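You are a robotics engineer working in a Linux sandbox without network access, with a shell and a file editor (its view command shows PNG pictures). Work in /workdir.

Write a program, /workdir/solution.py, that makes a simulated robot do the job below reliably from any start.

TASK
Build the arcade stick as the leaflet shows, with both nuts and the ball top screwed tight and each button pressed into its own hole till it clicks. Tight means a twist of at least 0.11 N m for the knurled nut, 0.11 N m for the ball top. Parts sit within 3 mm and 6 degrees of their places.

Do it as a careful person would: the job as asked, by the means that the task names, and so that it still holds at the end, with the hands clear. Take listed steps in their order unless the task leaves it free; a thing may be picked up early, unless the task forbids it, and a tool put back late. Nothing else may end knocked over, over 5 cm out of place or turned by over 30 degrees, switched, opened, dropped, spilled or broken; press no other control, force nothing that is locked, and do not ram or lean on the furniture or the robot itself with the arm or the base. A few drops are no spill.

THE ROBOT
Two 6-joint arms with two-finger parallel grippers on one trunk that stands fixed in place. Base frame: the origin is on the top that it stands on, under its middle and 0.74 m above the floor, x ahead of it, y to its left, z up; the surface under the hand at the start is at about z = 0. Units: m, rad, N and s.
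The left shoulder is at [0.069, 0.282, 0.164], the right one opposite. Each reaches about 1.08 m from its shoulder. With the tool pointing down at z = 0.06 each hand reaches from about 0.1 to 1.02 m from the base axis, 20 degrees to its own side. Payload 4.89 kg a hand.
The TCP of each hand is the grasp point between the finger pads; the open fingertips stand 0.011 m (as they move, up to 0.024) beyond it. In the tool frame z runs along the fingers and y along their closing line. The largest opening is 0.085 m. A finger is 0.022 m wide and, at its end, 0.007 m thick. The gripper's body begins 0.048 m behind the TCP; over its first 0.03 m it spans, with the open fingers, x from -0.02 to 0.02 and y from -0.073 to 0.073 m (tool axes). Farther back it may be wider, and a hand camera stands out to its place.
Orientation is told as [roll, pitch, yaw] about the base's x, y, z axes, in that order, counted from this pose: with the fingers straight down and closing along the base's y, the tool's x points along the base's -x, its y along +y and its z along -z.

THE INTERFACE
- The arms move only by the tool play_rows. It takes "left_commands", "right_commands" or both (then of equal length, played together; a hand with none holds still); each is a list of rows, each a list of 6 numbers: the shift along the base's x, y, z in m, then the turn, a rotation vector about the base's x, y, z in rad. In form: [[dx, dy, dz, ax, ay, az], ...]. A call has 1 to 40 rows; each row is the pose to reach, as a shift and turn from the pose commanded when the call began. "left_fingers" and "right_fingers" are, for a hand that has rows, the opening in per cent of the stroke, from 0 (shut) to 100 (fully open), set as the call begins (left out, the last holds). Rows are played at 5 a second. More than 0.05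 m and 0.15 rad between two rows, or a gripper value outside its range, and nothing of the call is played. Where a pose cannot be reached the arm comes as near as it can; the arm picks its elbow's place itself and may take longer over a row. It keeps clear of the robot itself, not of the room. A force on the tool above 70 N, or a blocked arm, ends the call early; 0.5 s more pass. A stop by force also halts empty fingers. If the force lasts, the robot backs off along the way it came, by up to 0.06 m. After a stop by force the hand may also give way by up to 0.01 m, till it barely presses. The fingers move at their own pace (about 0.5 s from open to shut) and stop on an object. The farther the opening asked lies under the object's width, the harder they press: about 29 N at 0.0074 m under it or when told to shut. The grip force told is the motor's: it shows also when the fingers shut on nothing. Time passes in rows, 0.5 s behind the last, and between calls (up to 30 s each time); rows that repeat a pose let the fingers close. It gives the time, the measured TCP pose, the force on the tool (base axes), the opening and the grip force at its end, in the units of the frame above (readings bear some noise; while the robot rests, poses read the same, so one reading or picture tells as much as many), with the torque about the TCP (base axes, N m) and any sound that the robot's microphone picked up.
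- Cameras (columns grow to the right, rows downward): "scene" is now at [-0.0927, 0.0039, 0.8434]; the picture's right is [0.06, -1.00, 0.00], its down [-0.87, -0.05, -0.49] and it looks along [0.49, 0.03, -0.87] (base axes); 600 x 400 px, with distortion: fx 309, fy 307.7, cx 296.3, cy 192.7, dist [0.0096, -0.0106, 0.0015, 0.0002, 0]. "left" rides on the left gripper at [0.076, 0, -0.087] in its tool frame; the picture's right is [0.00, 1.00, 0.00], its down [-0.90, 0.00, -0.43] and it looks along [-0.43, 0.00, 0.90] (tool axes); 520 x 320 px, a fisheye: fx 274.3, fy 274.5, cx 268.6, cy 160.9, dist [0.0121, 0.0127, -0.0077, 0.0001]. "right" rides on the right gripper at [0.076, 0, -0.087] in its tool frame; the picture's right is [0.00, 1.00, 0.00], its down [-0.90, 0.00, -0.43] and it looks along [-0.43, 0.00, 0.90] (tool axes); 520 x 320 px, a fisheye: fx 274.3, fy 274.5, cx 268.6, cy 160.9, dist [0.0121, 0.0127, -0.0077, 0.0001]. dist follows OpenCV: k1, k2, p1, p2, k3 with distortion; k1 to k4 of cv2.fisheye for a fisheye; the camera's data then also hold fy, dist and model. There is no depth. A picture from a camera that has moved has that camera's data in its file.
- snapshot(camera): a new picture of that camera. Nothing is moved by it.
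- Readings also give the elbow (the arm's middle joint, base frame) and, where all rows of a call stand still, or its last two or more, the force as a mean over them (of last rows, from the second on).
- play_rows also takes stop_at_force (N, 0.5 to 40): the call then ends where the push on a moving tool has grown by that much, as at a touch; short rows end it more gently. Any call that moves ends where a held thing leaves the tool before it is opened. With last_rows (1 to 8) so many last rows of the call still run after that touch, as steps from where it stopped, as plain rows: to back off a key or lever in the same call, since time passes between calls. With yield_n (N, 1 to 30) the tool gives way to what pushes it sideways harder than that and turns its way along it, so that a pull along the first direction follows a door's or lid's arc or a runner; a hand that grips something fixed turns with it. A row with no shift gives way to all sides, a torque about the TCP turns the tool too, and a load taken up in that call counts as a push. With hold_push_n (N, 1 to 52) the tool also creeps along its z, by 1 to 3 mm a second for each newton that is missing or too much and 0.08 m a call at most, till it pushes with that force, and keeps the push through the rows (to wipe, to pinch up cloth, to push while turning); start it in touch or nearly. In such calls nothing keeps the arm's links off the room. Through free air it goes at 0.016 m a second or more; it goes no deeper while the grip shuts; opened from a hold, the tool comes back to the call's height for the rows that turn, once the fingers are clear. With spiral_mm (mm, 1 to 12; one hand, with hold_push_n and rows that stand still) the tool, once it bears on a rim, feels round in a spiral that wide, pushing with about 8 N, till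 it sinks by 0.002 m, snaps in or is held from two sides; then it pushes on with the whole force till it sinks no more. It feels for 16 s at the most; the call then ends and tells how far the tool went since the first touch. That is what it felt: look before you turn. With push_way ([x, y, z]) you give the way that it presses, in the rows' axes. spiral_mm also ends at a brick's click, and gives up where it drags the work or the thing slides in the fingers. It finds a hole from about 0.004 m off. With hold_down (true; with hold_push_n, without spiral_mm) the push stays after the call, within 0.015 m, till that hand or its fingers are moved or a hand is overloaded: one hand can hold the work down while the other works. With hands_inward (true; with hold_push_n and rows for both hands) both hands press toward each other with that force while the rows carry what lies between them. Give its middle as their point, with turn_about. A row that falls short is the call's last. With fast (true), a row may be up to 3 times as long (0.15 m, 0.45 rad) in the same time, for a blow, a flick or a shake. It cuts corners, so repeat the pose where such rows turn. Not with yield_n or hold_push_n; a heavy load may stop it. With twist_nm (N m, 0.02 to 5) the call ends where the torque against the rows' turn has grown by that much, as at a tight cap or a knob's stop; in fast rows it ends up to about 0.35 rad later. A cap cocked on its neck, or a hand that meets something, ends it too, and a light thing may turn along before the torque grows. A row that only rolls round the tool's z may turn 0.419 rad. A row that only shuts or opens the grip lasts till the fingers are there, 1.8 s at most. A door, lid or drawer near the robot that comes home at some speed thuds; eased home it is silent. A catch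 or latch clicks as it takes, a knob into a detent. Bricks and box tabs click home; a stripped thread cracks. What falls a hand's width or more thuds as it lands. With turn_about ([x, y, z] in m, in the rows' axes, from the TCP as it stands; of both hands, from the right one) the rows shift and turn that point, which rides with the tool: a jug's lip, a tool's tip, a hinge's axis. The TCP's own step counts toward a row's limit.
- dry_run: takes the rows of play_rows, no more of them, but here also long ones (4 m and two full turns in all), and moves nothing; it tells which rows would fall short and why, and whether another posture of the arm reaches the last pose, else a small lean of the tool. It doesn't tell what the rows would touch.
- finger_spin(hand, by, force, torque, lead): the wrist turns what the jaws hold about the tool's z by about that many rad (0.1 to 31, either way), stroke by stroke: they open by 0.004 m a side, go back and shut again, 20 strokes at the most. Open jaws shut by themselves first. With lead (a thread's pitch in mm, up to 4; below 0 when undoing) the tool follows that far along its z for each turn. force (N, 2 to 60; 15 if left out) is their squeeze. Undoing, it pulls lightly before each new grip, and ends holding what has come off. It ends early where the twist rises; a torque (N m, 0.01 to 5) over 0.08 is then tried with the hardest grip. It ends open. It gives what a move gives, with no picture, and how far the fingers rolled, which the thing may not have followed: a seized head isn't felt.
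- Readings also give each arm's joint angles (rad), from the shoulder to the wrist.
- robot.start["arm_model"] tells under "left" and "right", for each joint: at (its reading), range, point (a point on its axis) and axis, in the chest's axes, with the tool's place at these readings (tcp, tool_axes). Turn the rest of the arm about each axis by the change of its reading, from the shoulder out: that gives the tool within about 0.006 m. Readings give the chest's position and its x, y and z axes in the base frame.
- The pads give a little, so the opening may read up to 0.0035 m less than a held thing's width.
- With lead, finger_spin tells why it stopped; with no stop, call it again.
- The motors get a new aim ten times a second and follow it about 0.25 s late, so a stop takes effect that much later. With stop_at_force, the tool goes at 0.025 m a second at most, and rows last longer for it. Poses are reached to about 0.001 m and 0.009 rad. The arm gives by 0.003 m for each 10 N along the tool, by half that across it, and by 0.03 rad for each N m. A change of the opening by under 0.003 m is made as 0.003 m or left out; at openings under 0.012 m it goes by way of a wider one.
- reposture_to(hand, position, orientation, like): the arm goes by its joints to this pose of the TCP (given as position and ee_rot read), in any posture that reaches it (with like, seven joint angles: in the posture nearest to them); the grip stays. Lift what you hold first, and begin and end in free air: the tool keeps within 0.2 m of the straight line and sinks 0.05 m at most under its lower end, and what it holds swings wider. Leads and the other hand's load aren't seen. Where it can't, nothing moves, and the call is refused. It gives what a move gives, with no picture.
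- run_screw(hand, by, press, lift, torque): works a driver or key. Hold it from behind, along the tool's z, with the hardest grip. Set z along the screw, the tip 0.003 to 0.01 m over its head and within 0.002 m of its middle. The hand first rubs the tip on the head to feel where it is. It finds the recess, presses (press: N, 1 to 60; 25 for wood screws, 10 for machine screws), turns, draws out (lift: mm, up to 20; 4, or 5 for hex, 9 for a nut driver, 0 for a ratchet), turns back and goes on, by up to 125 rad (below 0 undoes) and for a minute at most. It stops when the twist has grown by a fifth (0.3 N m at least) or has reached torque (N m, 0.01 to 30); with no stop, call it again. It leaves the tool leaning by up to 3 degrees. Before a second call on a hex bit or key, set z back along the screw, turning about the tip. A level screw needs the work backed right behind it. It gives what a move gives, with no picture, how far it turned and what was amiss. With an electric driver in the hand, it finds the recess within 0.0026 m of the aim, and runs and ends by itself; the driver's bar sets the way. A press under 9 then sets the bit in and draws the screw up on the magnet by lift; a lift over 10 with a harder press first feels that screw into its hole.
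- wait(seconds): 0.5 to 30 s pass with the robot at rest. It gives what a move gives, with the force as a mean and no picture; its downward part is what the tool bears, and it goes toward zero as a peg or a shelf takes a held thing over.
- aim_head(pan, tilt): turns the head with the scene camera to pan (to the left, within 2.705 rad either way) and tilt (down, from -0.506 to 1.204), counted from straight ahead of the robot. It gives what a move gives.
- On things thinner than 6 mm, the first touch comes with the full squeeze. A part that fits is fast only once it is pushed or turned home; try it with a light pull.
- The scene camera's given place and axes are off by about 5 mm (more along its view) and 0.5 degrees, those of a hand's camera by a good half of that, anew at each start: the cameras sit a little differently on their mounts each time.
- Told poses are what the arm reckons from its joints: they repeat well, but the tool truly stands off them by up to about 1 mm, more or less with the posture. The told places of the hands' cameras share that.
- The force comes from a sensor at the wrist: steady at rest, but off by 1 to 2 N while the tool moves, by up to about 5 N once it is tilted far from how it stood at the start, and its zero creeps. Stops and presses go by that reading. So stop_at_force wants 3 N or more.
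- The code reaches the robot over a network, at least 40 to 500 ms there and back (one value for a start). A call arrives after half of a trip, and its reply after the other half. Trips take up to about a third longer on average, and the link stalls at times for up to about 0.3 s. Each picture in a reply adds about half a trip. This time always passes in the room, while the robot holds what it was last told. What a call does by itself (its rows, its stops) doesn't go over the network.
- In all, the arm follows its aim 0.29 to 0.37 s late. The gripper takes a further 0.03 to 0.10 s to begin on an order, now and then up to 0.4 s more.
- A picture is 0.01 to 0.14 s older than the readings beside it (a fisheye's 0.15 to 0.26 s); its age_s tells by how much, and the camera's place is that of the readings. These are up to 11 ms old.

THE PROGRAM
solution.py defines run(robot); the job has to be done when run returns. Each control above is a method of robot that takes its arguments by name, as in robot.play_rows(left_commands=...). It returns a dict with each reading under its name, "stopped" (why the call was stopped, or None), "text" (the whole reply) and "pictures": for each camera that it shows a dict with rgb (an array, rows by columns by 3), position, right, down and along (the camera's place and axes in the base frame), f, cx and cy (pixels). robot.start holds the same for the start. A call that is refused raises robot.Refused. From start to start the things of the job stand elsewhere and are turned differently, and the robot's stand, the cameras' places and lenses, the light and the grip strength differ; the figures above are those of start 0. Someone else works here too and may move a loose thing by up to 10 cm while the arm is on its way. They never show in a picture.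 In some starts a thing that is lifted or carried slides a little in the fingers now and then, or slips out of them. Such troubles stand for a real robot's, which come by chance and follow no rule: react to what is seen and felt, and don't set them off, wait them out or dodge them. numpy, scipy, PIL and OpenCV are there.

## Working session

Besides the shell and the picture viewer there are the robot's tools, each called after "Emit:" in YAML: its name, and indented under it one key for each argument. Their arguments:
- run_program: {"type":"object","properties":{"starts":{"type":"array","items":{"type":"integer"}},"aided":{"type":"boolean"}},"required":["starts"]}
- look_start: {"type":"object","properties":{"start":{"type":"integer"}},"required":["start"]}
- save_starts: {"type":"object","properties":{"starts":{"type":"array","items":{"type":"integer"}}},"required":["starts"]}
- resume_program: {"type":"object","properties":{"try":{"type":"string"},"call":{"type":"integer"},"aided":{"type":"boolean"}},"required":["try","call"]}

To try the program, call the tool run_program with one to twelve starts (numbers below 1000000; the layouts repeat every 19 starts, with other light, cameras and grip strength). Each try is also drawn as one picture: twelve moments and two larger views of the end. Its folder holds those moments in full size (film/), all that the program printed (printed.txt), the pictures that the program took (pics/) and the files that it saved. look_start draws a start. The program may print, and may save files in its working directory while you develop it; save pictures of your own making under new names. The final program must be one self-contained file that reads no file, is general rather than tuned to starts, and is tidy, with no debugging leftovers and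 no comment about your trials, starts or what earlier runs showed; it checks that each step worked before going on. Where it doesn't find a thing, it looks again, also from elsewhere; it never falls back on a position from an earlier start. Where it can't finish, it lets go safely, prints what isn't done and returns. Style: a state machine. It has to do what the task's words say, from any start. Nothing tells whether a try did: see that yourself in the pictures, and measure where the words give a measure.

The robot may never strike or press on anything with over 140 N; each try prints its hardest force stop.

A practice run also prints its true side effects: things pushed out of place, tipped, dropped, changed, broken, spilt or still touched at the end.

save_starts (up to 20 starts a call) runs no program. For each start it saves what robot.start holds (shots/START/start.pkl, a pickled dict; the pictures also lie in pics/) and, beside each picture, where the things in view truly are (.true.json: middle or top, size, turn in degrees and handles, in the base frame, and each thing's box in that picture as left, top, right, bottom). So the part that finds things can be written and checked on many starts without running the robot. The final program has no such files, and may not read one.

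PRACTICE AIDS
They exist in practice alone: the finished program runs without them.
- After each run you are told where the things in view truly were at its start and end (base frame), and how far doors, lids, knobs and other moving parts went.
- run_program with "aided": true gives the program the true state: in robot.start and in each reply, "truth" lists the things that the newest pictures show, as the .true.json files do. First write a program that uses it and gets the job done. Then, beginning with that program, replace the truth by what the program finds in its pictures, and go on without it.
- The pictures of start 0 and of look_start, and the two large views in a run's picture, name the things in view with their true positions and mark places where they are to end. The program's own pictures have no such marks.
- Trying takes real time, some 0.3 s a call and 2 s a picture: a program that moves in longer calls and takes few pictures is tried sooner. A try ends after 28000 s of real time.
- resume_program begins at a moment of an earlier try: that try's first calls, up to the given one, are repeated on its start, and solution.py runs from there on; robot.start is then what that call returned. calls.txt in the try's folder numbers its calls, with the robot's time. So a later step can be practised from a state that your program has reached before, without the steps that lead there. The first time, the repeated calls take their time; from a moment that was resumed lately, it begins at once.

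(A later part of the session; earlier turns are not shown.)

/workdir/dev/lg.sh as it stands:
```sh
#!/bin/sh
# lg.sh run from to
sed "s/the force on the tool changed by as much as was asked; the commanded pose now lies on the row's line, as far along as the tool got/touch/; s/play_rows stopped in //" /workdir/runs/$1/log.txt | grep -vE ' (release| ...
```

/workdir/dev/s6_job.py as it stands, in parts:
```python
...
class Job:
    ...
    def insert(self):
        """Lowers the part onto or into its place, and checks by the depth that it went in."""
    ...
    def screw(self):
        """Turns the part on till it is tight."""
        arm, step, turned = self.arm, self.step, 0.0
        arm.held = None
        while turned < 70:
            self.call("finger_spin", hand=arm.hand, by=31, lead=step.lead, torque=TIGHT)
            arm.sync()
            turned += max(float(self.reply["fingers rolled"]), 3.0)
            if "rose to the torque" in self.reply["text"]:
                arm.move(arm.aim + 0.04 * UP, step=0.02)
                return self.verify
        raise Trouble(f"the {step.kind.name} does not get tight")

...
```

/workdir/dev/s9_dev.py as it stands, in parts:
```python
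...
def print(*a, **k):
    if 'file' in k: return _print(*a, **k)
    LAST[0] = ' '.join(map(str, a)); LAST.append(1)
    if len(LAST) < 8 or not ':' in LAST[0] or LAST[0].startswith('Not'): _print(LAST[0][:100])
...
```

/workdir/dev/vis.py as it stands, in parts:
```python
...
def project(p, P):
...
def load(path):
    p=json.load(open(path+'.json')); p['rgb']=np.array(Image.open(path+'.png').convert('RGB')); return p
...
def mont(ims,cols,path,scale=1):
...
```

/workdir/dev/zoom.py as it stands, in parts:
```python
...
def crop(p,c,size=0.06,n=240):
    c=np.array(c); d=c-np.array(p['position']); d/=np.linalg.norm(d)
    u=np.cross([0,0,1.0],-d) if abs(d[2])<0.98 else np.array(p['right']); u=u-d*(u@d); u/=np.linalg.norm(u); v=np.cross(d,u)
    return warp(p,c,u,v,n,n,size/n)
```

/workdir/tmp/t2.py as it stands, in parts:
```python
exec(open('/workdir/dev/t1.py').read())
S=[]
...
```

```bash
cd /workdir; cat runs/012_start*/log.txt | grep finger_spin | sed 's/stopped: the twist at the wrist rose to the torque asked for/TORQUE/; s/finger_spin//' | cut -c1-150 | head -50; grep -h carry runs/01[12]_start*/log.txt | grep -v TROUBLE | awk '{ if ($NF>1) print }' | cut -c1-150
```

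```text
     [] rolled 18.85 T [-10.  -1.   0.] z 84.6 w 24.8 F [-0.1  0.6  0. ]
     [] rolled 15.708 T [-11.  -2.   1.] z 82.1 w 24.8 F [-0.1  0.7 -0.1]
     ['TORQUE'] rolled 3.159 T [-9.  6.  1.] z 81.1 w 24.8 F [ 0.3  0.6 -0.2]
     [] rolled 18.85 T [-5. 10. -1.] z 84.7 w 24.8 F [ 0.8  0.3 -0.3]
     [] rolled 15.708 T [1. 6. 1.] z 83.2 w 24.8 F [ 0.5 -0.1 -0.5]
     ['TORQUE'] rolled 3.508 T [-3.  1.  0.] z 82.7 w 24.8 F [ 0.1  0.1 -0.4]
     [] rolled 18.85 T [3. 5. 0.] z 120.2 w 51.6 F [ 0.3 -0.3  0.1]
     [] rolled 15.708 T [ 0.  8. -1.] z 117.9 w 51.6 F [0.7 0.  0.4]
     ['TORQUE'] rolled 2.234 T [ 4. 12.  0.] z 117.6 w 52.0 F [ 0.9 -0.3  0.1]
     [] rolled 19.024 T [ 6.  4. -1.] z 85.1 w 24.8 F [ 0.2 -0.6 -0.2]
     ['TORQUE'] rolled 18.134 T [-2. 11. -1.] z 81.2 w 24.8 F [ 0.7  0.1 -0.5]
     ['stopped: the grip shut on nothing'] rolled 6.283 T [ 2.  3. -1.] z 85.7 w 0.0 F [ 0.2 -0.1  0.4]
     ['stopped: the jaws are shut, and hold nothing'] rolled 0.0 T [ 3.  3. -1.] z 85.7 w 0.0 F [ 0.1 -0.2 -0.3]
     ['stopped: the jaws are shut, and hold nothing'] rolled 0.0 T [ 2.  8. -1.] z 85.7 w 0.0 F [ 0.5 -0.1 -0.3]
     ['stopped: the jaws are shut, and hold nothing'] rolled 0.0 T [-3.  3. -1.] z 85.7 w 0.0 F [ 0.2  0.2 -0.2]
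     ['stopped: the jaws are shut, and hold nothing'] rolled 0.0 T [-2.  4. -2.] z 85.7 w 0.0 F [ 0.2  0.2 -0.1]
     ['stopped: the jaws are shut, and hold nothing'] rolled 0.0 T [ 3.  6. -1.] z 85.7 w 0.0 F [ 0.1 -0.1  0.5]
     ['stopped: the jaws are shut, and hold nothing'] rolled 0.0 T [ 4.  4. -1.] z 85.7 w 0.0 F [ 0.2 -0.3  0. ]
     ['stopped: the jaws are shut, and hold nothing'] rolled 0.0 T [ 0.  1. -1.] z 85.7 w 0.0 F [ 0.   0.  -0.3]
     ['stopped: the jaws are shut, and hold nothing'] rolled 0.0 T [ 0.  4. -1.] z 85.7 w 0.0 F [0.3 0.  0. ]
     ['stopped: the jaws are shut, and hold nothing'] rolled 0.0 T [ 0.  6. -1.] z 85.7 w 0.0 F [0.3 0.  0.2]
     ['stopped: the jaws are shut, and hold nothing'] rolled 0.0 T [ 5.  8. -1.] z 85.7 w 0.0 F [ 0.5 -0.4 -0.2]
     ['stopped: the jaws are shut, and hold nothing'] rolled 0.0 T [ 2.  5. -1.] z 85.7 w 0.0 F [ 0.3 -0.2 -0.1]
     ['stopped: the jaws are shut, and hold nothing'] rolled 0.0 T [ 2.  6. -1.] z 85.7 w 0.0 F [ 0.4 -0.1 -0.1]
     ['stopped: the jaws are shut, and hold nothing'] rolled 0.0 T [ 2. 10. -1.] z 85.7 w 0.0 F [ 0.6 -0.1 -0.4]
     ['stopped: the jaws are shut, and hold nothing'] rolled 0.0 T [ 3.  3. -1.] z 85.7 w 0.0 F [ 0.2 -0.2 -0.1]
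     ['stopped: the jaws are shut, and hold nothing'] rolled 0.0 T [ 4.  6. -1.] z 85.7 w 0.0 F [ 0.4 -0.2  0.1]
     ['stopped: the jaws are shut, and hold nothing'] rolled 0.0 T [ 0.  4. -1.] z 85.7 w 0.0 F [ 0.2  0.  -0.2]
     ['stopped: the jaws are shut, and hold nothing'] rolled 0.0 T [ 0.  3. -1.] z 85.7 w 0.0 F [0.2 0.  0. ]
     ['stopped: the jaws are shut, and hold nothing'] rolled 0.0 T [-2.  6. -1.] z 85.7 w 0.0 F [ 0.4  0.1 -0.3]
     ['stopped: the jaws are shut, and hold nothing'] rolled 0.0 T [ 2.  6. -1.] z 85.7 w 0.0 F [ 0.4 -0.2 -0.2]
     ['stopped: the jaws are shut, and hold nothing'] rolled 0.0 T [3. 0. 0.] z 85.7 w 0.0 F [ 0.  -0.2 -0.3]
     ['stopped: the jaws are shut, and hold nothing'] rolled 0.0 T [-1.  5. -1.] z 85.7 w 0.0 F [ 0.3  0.1 -0.2]
     ['stopped: the jaws are shut, and hold nothing'] rolled 0.0 T [ 4.  2. -1.] z 85.7 w 0.0 F [ 0.1 -0.3 -0.4]
     [] rolled 19.024 T [2. 0. 1.] z 85.1 w 25.5 F [ 0.  -0.1 -0.9]
     [] rolled 18.85 T [1. 0. 0.] z 81.2 w 24.5 F [ 0.   0.  -0.5]
     ['TORQUE'] rolled 0.733 T [-1.  0.  1.] z 79.8 w 24.5 F [-0.1  0.1 -0.2]
     [] rolled 17.802 T [-11.   1.  -1.] z 85.0 w 24.4 F [0.1 0.8 0.3]
     [] rolled 15.708 T [-9. -1. -1.] z 83.7 w 24.4 F [ 0.   0.6 -0.4]
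     ['TORQUE'] rolled 4.171 T [-12.   0.   0.] z 82.4 w 24.8 F [ 0.   0.9 -0.4]
     [] rolled 17.628 T [-4.  1.  1.] z 85.2 w 24.4 F [ 0.2  0.3 -0.4]
     [] rolled 15.708 T [-2. -1.  0.] z 82.2 w 24.4 F [-0.1  0.2 -0.4]
     ['TORQUE'] rolled 4.608 T [-8. -1.  1.] z 81.2 w 24.4 F [ 0.   0.6 -0.5]
     [] rolled 19.024 T [ 10. -17.  -1.] z 84.0 w 24.9 F [-1.2 -0.6 -0.1]
     ['TORQUE'] rolled 18.151 T [ 16. -10.   1.] z 80.1 w 24.9 F [-0.6 -1.   0. ]
     [] rolled 18.85 T [22. -6.  1.] z 84.9 w 25.5 F [-0.4 -1.5 -0.4]
     [] rolled 18.85 T [  9. -12.  -1.] z 82.9 w 24.9 F [-0.8 -0.5  0. ]
     ['TORQUE'] rolled 0.157 T [ 17. -14.   1.] z 82.9 w 24.9 F [-0.9 -1.1  0.4]
     [] rolled 18.85 T [13. -7. -1.] z 118.6 w 51.6 F [-0.5 -0.9  0. ]
     [] rolled 15.708 T [ 14. -24.   1.] z 116.3 w 51.6 F [-1.6 -0.8  0. ]
155 t345 p39 carry w 19.1 knurled nut [  1.1  -0.  -22. ] ax [  4   0 100] s0.48 err [-1.1 -1.  -1.6] tilt 53
```

```bash
cd /workdir; dev/lg.sh 012_start11 14 36 170; echo; dev/lg.sh 012_start12 9 22 170;  echo; dev/lg.sh 012_start4 20 52 230
```

```text
100 t143 p29 carry w 15.8 knurled nut [  0.5   0.  -21.2] ax [  1   0 100] s0.40 err [ 0.8  0.2 -0.1] tilt 0
    row 5 (left hand): touch z 88.3 w 15.5 F [0.6 0.  0.7]
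105 t148 p29 insert z 88.3
    finger_spin [] rolled 19.024 T [ 6.  4. -1.] z 85.1 w 24.8 F [ 0.2 -0.6 -0.2]
    finger_spin ['stopped: the twist at the wrist rose to the torque asked for'] rolled 18.134 T [-2. 11. -1.] z 81.2 w 24.8 F [ 0.7  0.1 -0.5]
112 t294 p30 verify knurled nut [321.6  63.1  61.6] ax [  0   0 100] s0.73 err [ 0.6  0.1 -0.4] tilt 0 off [-0.   0.6]
123 t302 p32 find knurled nut [195.5 314.7   7.5] ax [-97  26   0] s0.59 err [ 0.5  0.7 -0.5] tilt 90
132 t312 p34 pick w 15.5 tilt 30 held [  3.5  -0.  -22.6] look [  4.2  -0.  -22.6] s0.55 near [ 0.5 -0.3] s0.47
138 t324 p34 set_down 
145 t332 p36 find knurled nut [367.  201.3  11.4] ax [  0   0 100] s0.61 err [-1.  -0.7 -1.6] tilt 53
152 t343 p38 pick w 19.1 tilt 0 held [ -0.2   0.  -22. ] look [  0.8  -0.  -22. ] s0.49 near [ 0.8 -0.3] s0.55
155 t345 p39 carry w 19.1 knurled nut [  1.1  -0.  -22. ] ax [  4   0 100] s0.48 err [-1.1 -1.  -1.6] tilt 53
    row 4 (left hand): touch z 90.1 w 19.1 F [ 0.4 -0.3  0.8]
    play_rows the left tool went since the first touch: [-0.0048, 0.0024, -0.0071]; stopped in row 5 (left hand): it sank and bears again, or is held from two sides; the 
161 t363 p39 insert z 83.1
    finger_spin ['stopped: the grip shut on nothing'] rolled 6.283 T [ 2.  3. -1.] z 85.7 w 0.0 F [ 0.2 -0.1  0.4]
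    finger_spin ['stopped: the jaws are shut, and hold nothing'] rolled 0.0 T [ 3.  3. -1.] z 85.7 w 0.0 F [ 0.1 -0.2 -0.3]
    finger_spin ['stopped: the jaws are shut, and hold nothing'] rolled 0.0 T [ 2.  8. -1.] z 85.7 w 0.0 F [ 0.5 -0.1 -0.3]
    finger_spin ['stopped: the jaws are shut, and hold nothing'] rolled 0.0 T [-3.  3. -1.] z 85.7 w 0.0 F [ 0.2  0.2 -0.2]
    finger_spin ['stopped: the jaws are shut, and hold nothing'] rolled 0.0 T [-2.  4. -2.] z 85.7 w 0.0 F [ 0.2  0.2 -0.1]
    finger_spin ['stopped: the jaws are shut, and hold nothing'] rolled 0.0 T [ 3.  6. -1.] z 85.7 w 0.0 F [ 0.1 -0.1  0.5]
    finger_spin ['stopped: the jaws are shut, and hold nothing'] rolled 0.0 T [ 4.  4. -1.] z 85.7 w 0.0 F [ 0.2 -0.3  0. ]
    finger_spin ['stopped: the jaws are shut, and hold nothing'] rolled 0.0 T [ 0.  1. -1.] z 85.7 w 0.0 F [ 0.   0.  -0.3]

    row 20 (left hand): touch z 82.9 w 8.8 F [ 0.   0.1 -0.2]
78 t116 p23 insert z 82.9
83 t121 p24 verify lever unit [361.3  61.8  55.5] ax [  0   0 100] s0.72 err [-0.7 -0.2  0.8] tilt 0 off [0.3 0. ]
90 t129 p26 find knurled nut [299.5 184.9  11.4] ax [  0   0 100] s0.79 err [-0.5 -0.1 -0.6] tilt 0
94 t137 p27 pick TROUBLE pick: the knurled nut is no longer there
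110 t155 p31 find knurled nut [209.8 271.2   6.2] ax [  0   0 100] s0.51 err [-1.2  0.2 -0.9] tilt 0
    row 15 (left hand): touch z 37.2 w 26.0 F [1.  1.5 1.8]
113 t162 p31 pick TROUBLE pick: something is in the way to the knurled nut
132 t184 p36 find knurled nut [397.7 169.3  11.4] ax [  0   0 100] s0.75 err [-0.3 -0.7 -0.6] tilt 0
139 t195 p38 pick w 16.5 tilt 0 held [  0.3  -0.  -21.5] look [  0.5   0.  -21.5] s0.38 near [ 0.2 -0.4] s0.58
142 t198 p39 carry w 16.5 knurled nut [  0.1   0.  -21.5] ax [ -3   0 100] s0.55 err [ 0.3 -0.2  0.1] tilt 0
    row 4 (left hand): touch z 89.6 w 16.5 F [ 0.   0.2 -0.9]
    play_rows the left tool went since the first touch: [-0.0006, 0.0008, 0.0]; stopped in row 5 (left hand): it sank and bears again, or is held from two sides; the comm
148 t208 p39 insert z 88.3

    finger_spin ['stopped: the twist at the wrist rose to the torque asked for'] rolled 1.431 T [-23.  12.   0.] z 81.6 w 24.9 F [ 0.7  1.4 -0.8]
115 t351 p30 verify knurled nut [419.9 -45.5  61.6] ax [  0   0 100] s0.69 err [ 0.9  0.5 -0.4] tilt 0 off [-0.   0.5]
122 t362 p32 find knurled nut [233.3 126.5  11.4] ax [  0   0 100] s0.70 err [ 0.3  0.5 -0.6] tilt 0
129 t376 p34 pick w 16.3 tilt 30 held [  3.    0.  -23.7] look [  3.9   0.  -23.7] s0.59 near [ 0.7 -0.1] s0.97
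    row 7 (left hand): the held thing left the tool; the commanded pose is now the measured one z 85.1 w 0.0 F [ 0.3  2.1 -2. ]
131 t379 p34 set_down TROUBLE set_down: the left arm stopped short (stopped in row 7 (left hand): the held thing left the tool; the commande
143 t397 p37 find knurled nut [332.7 125.   11.4] ax [   0    0 -100] s0.82 err [ 0.7 -0.  -0.6] tilt 180
148 t410 p38 pick TROUBLE pick: the fingers closed to 0.0 mm on the knurled nut
157 t422 p40 find knurled nut [344.2 122.9  11.4] ax [   0    0 -100] s0.80 err [ 1.2 -0.1 -0.6] tilt 180
164 t437 p42 pick w 15.2 tilt 40 held [ -3.5   0.  -25.5] look [ -3.2  -0.  -25.5] s0.72 near [-0.5  0.1] s0.66
171 t453 p42 set_down 
178 t463 p44 find knurled nut [313.3 116.2  12.7] ax [-97 -24   0] s0.69 err [ 0.3  0.2 -0.3] tilt 90
185 t478 p46 pick w 15.6 tilt 30 held [  1.   -0.  -24.4] look [  1.3   0.  -24.4] s0.63 near [0.1 0. ] s0.75
191 t492 p46 set_down 
198 t502 p48 find knurled nut [312.3 116.1  11.4] ax [  0   0 100] s0.82 err [ 0.3  0.1 -0.6] tilt 0
205 t516 p50 pick w 15.2 tilt 0 held [  0.4  -0.  -21.2] look [  0.5   0.  -21.2] s0.40 near [ 0.1 -0.1] s0.62
208 t521 p51 carry w 15.2 knurled nut [  1.3  -0.  -21.2] ax [  6   0 100] s0.43 err [ 0.   0.4 -1.2] tilt 0
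    row 6 (left hand): touch z 86.9 w 15.2 F [-0.3  1.3  0.3]
211 t526 p51 insert z 86.9
    finger_spin [] rolled 17.628 T [-18.  -1.  -3.] z 84.3 w 24.9 F [ 0.1  1.2 -0.7]
    finger_spin [] rolled 18.85 T [-18.  -1.  -2.] z 81.4 w 24.9 F [ 0.   1.1 -0.7]
    finger_spin ['stopped: the twist at the wrist rose to the torque asked for'] rolled 1.082 T [-15.   2.  -1.] z 81.2 w 24.9 F [ 0.4  1.  -1.2]
218 t681 p52 verify knurled nut [ 425.3 -125.3   61.6] ax [  0   0 100] s0.66 err [ 0.3  0.7 -0.4] tilt 0 off [-0.1  0.4]
225 t692 p54 find shaft cover [255.2 194.7  20.4] ax [  0   0 100] s0.87 err [0.2 0.7 0.4] tilt 0
232 t706 p56 pick w 13.1 tilt 0 held [  0.7  -0.  -26.6] look [  0.8  -0.  -26.6] s0.62 near [-0.1 -0.1] s0.90
235 t710 p57 carry w 13.1 shaft cover [  0.5  -0.  -26.6] ax [  1   0 100] s0.69 err [ 0.6  0.4 -0.5] tilt 1
    row 10 (left hand): touch z 128.2 w 13.1 F [ 0.   0.5 -0.7]
    play_rows the left tool went since the first touch: [-0.0001, 0.0005, -0.0092]; stopped in row 5 (left hand): it sank and bears again, or is held from two sides; the commanded pose is now the measured one z 119.0 w 12.3 F [0.1
242 t724 p57 insert TROUBLE insert: the shaft cover stopped 18.2 mm short
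    row 7 (left hand): touch z 46.8 w 12.3 F [ 0.1  0.4 -0.1]
249 t738 p57 set_down 
   MOVED shaft cover [0.422, -0.085, 0.133] [0.388, 0.084, 0.02] 0
256 t746 p59 find shaft cover [388.6  84.9  20.4] ax [  0   0 100] s0.86 err [0.6 0.9 0.4] tilt 0
```

```bash
cd /workdir; cat > dev/pv.py <<'E'
import sys,pickle; sys.path.insert(0,'/workdir/dev')
from vis import *
# pv.py out cols run:idx ...
ims=[]; cache={}
for a in sys.argv[3:]:
    r,i=a.split(':')
    if r not in cache: cache={r:pickle.load(open(f'/workdir/runs/{r}/data.pkl','rb'))}
    im=np.array(cache[r][int(i)-1]['pic']['rgb']).astype(np.uint8).copy(); cv2.putText(im,a,(4,14),0,0.5,(255,255,0),1); ims.append(im)
mont(ims,int(sys.argv[2]),sys.argv[1])
E
python3 dev/pv.py /tmp/a.png 3 012_start12:30 012_start12:31 012_start1:107 012_start1:108 012_start6:93 012_start11:36 012_start18:33 012_start18:34 012_start18:36; dev/lg.sh 012_start14 | grep -n -B12 -A6 "nowhere" | head -24 | cut -c1-150
```

```text
21-132 t321 p34 pick w 16.5 tilt 17 held [  1.1   0.  -22.8] look [  2.    0.  -22.8] s0.39 near [0.6 0. ] s0.73
22-    row 8 (left hand): touch z 33.5 w 16.5 F [-1.3 -0.7  0.4]
23-138 t333 p34 set_down 
24-145 t339 p36 find knurled nut [408.3 198.2  11.4] ax [  0   0 100] s0.77 err [ 0.3  0.2 -0.6] tilt 0
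25-152 t351 p38 pick w 16.5 tilt 0 held [ -0.3  -0.  -21.3] look [  0.   -0.  -21.3] s0.49 near [0.4 0.4] s0.58
26-155 t353 p39 carry w 16.5 knurled nut [ -0.2   0.  -21.3] ax [  6   0 100] s0.66 err [ 1.  -0.5 -0. ] tilt 0
27-    row 5 (left hand): touch z 87.8 w 16.5 F [-0.6 -0.5  1. ]
28-160 t360 p39 insert z 87.8
29-    finger_spin [] rolled 18.85 T [22. -6.  1.] z 84.9 w 25.5 F [-0.4 -1.5 -0.4]
30-    finger_spin [] rolled 18.85 T [  9. -12.  -1.] z 82.9 w 24.9 F [-0.8 -0.5  0. ]
31-    finger_spin ['stopped: the twist at the wrist rose to the torque asked for'] rolled 0.157 T [ 17. -14.   1.] z 82.9 w 24.9 F [-0.9 -1.1  0.4]
32-167 t511 p40 verify knurled nut [401.7  63.1  61.6] ax [  0   0 100] s0.81 err [ 0.7  0.1 -0.4] tilt 0 off [-0.2  0.2]
33:312 t716 p85 search TROUBLE search: the shaft cover is nowhere to be seen
34-322 t728 p87 find shaft cover [237.7 284.3  20.4] ax [  0   0 100] s0.47 err [0.7 0.3 0.4] tilt 0
35-329 t739 p89 pick w 12.3 tilt 17 held [  1.9  -0.  -26. ] look [  2.3  -0.  -26. ] s0.64 near [0.2 0. ] s0.72
36-    row 8 (left hand): touch z 45.5 w 12.3 F [-2.1 -0.9  1.5]
37-335 t749 p89 set_down 
38-   MOVED shaft cover [0.237, 0.285, 0.02] [0.343, 0.208, 0.02] 0
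39-342 t756 p91 find shaft cover [342.9 208.2  20.4] ax [  0   0 100] s0.81 err [-0.1  0.2  0.4] tilt 0
--
81-    row 6 (right hand): touch z 86.3 w 0.0 F [-0.9 -0.9  0.1]
82-    play_rows heard: snap z 85.2 w 0.0 F [-4.4 -2.  15.1]
83-530 t1156 p126 press 
84-533 t1158 p127 verify green button [377.  -20.4  46. ] ax [  0   0 100] s0.92 err [ 0.  -0.4  0. ] tilt 0 off [0.  0.1]
```

View /tmp/a.png

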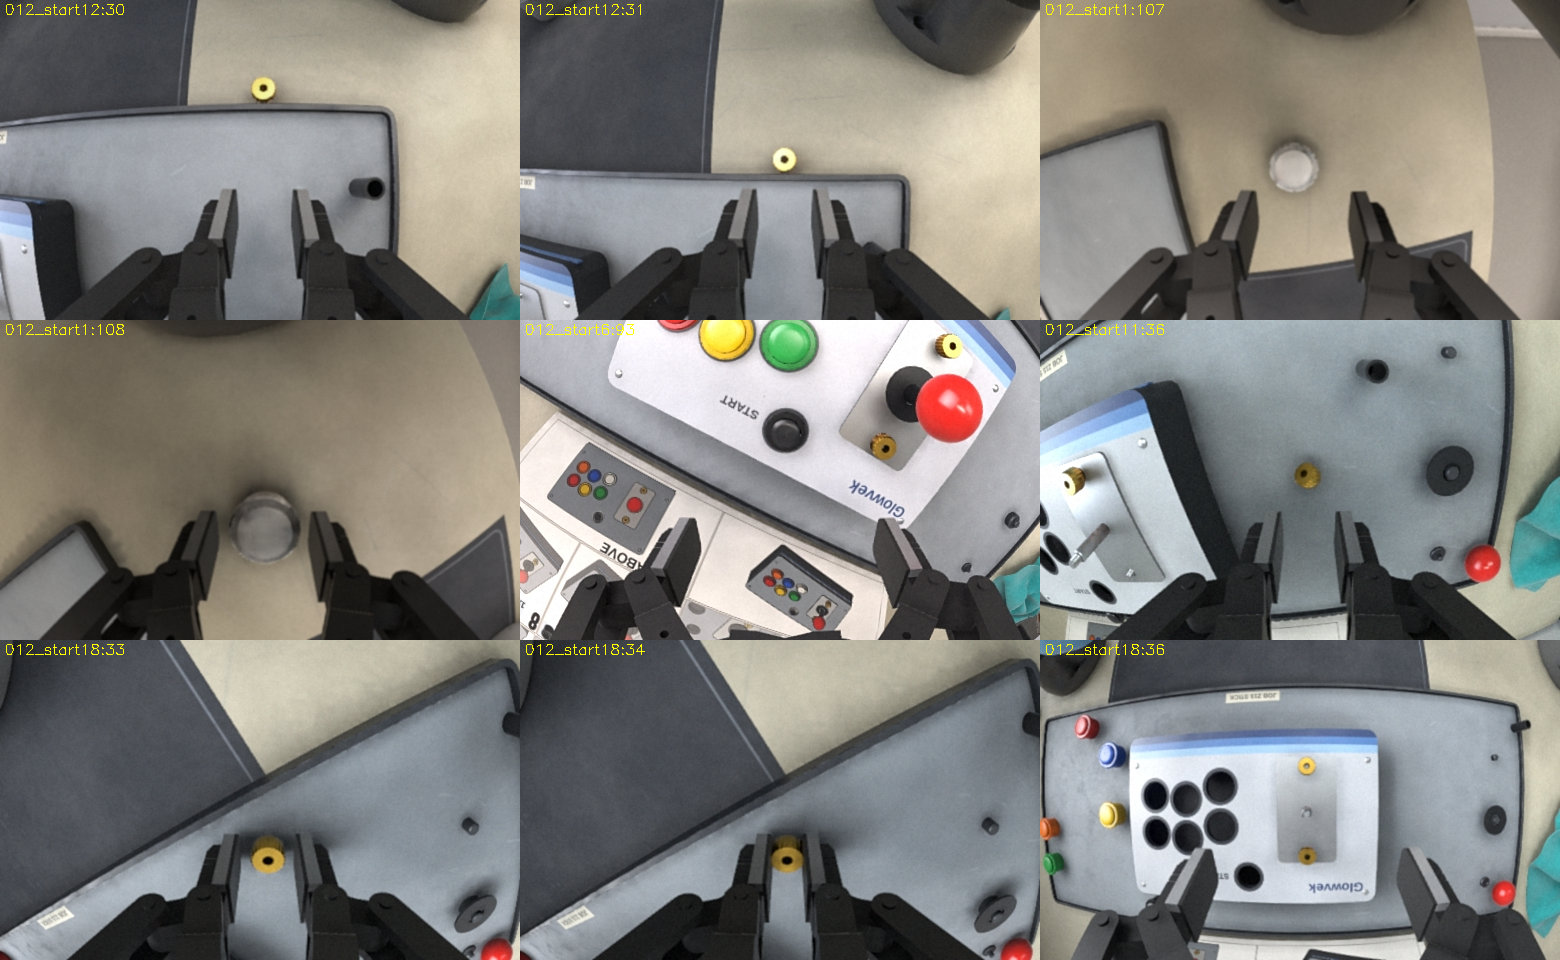

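```bash
cd /workdir; dev/lg.sh 012_start13 | sed -n '/find ball/,$p' | head -22 | cut -c1-200; python3 - <<'E'
import sys; sys.path.insert(0,'/workdir/dev')
from vis import *; from zoom import crop
d=pickle.load(open('runs/012_start14/data.pkl','rb'))
ims=[]
for i,x in enumerate(d[:90]):
    if x['tag']=='find' and 'cover' in x['kind']:
        im=crop(x['pic'],[0.237,0.284,0.02],0.09,200); cv2.putText(im,str(i+1),(4,14),0,0.5,(255,255,0),1); ims.append(im)
im=np.array(Image.open('runs/012_start13/film.png').convert('RGB'))[600:,:640]
mont(ims[:9],3,'/tmp/b.png'); b=np.array(Image.open('/tmp/b.png')); mont([b,im],2,'/tmp/a.png')
E
```

```text
223 t645 p54 find ball top [487.2 334.8  16.8] ax [  0   0 100] s0.72 err [ 0.2 -1.2 -0.2] tilt 93
230 t657 p56 pick w 34.4 tilt 50 held [  1.1   0.  -14.4] look [  1.3  -0.  -14.4] s0.47 near [ 0.3 -0.2] s0.67
245 t686 p60 inspect False ball top [  1.1   0.  -14.4] ax [  0   0 100] s0.72 err [-0.8 -0.4  1.3] tilt 160
    row 7 (left hand): touch z 37.4 w 34.4 F [-0.4 -0.1 -0.1]
251 t698 p60 set_down 
   MOVED ball top [0.401, 0.0, 0.259] [0.299, 0.132, 0.022] 145
258 t706 p62 find ball top [299.1 131.2  21.3] ax [-25  50 -83] s0.88 err [ 0.1 -0.8 -0.7] tilt 145
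263 t720 p63 pick TROUBLE pick: the ball top is no longer there
272 t731 p65 find ball top [298.6 131.4  21.7] ax [-24  47 -85] s0.83 err [-0.4 -0.6 -0.3] tilt 145
279 t744 p67 pick w 34.4 tilt 40 held [  0.   -0.  -16.1] look [  0.3  -0.  -16.1] s0.20 near [ 0.7 -1.3] s0.25
294 t772 p71 inspect True ball top [  0.   -0.  -16.1] ax [-84 -41 -37] s0.83 err [-0.  -0.9 -0.6] tilt 130
300 t785 p71 set_down 
   MOVED ball top [0.4, 0.001, 0.26] [0.331, 0.182, 0.022] 81
307 t792 p73 find ball top [331.1 180.6  21.9] ax [-87 -42  27] s0.85 err [ 0.1 -1.4 -0.1] tilt 81
314 t805 p75 pick w 34.4 tilt 17 held [  0.7   0.  -16.8] look [  1.5  -0.  -16.8] s0.37 near [0.4 1.2] s0.52
328 t830 p79 inspect True ball top [  0.7   0.  -16.8] ax [-92 -10  39] s0.85 err [-0.  -0.5 -1. ] tilt 86
    play_rows the left wrist leant on something, up to 19 N; stopped in row 20 (left hand): the arm was blocked; the commanded pose is now the measured one z 56.0 w 34.4 F [ 1.4 -2.1 -2.9]
330 t837 p79 set_down TROUBLE set_down: the left arm stopped short (stopped in row 20 (left hand): the arm was blocked; the commanded pose i
    play_rows the left wrist leant on something, up to 48 N; stopped in row 3 (left hand): the arm was blocked; the commanded pose is now the measured one z 79.2 w 34.4 F [ 1.2 -1.5 -3.5]
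331 t838 p79 recover TROUBLE recover: the left arm stopped short (stopped in row 3 (left hand): the arm was blocked; the commanded pose is 
    play_rows the left wrist leant on something, up to 31 N; stopped in row 3 (left hand): the arm was blocked (hand on something outside); the commanded pose is now the measured one z 98.1 w 34.4 F [
332 t840 p79 recover TROUBLE recover: the left arm stopped short (stopped in row 3 (left hand): the arm was blocked (hand on something outs
```

View /tmp/a.png

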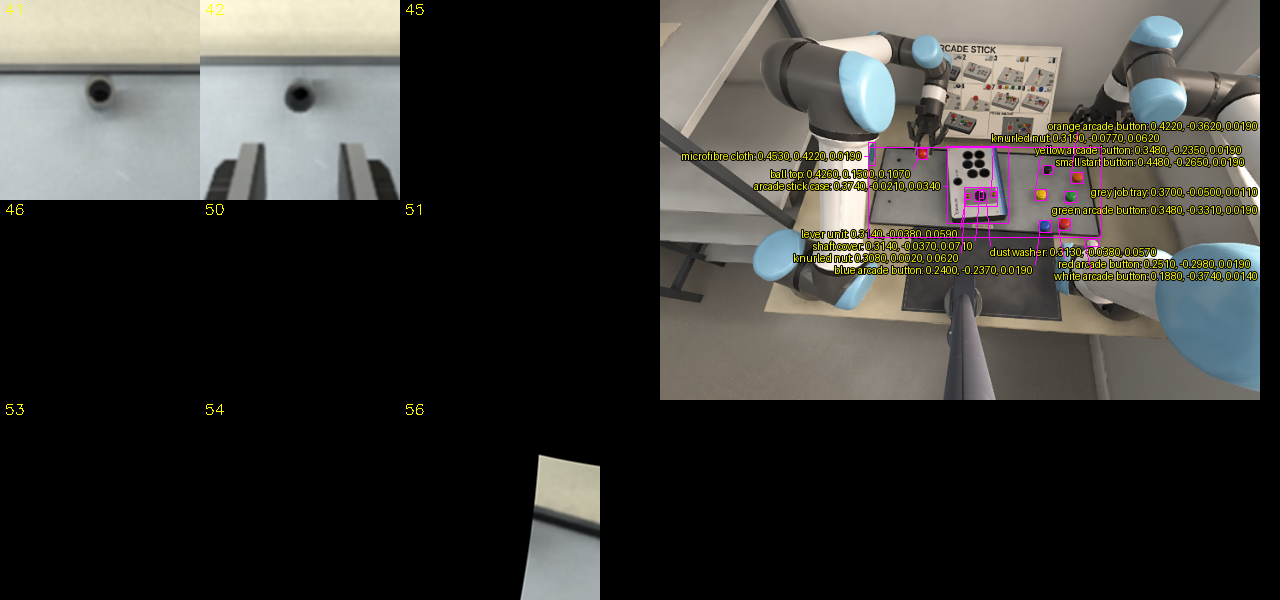

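```bash
cd /workdir
python3 - <<'E'
import sys; sys.path.insert(0,'/workdir/dev')
from vis import *; from zoom import crop
ims=[]
for r in ('012_start6','012_start18','012_start12'):
    d=pickle.load(open(f'runs/{r}/data.pkl','rb'))
    t=[t for x in d for t in x['truth'] if 'lever' in t['name']][0]
    for x in d[9:20]:
        uv=project(x['pic'],np.array(t['centre'])); off=np.linalg.norm((np.array(x['pic']['position'])-t['centre'])[:2])
        if 40<uv[0]<480 and 30<uv[1]<260 and off>0.12: ims.append(crop(x['pic'],t['centre'],0.13,200))
print(len(ims)); mont(ims[:12],6,'/tmp/a.png')
E
```

```text
8
```

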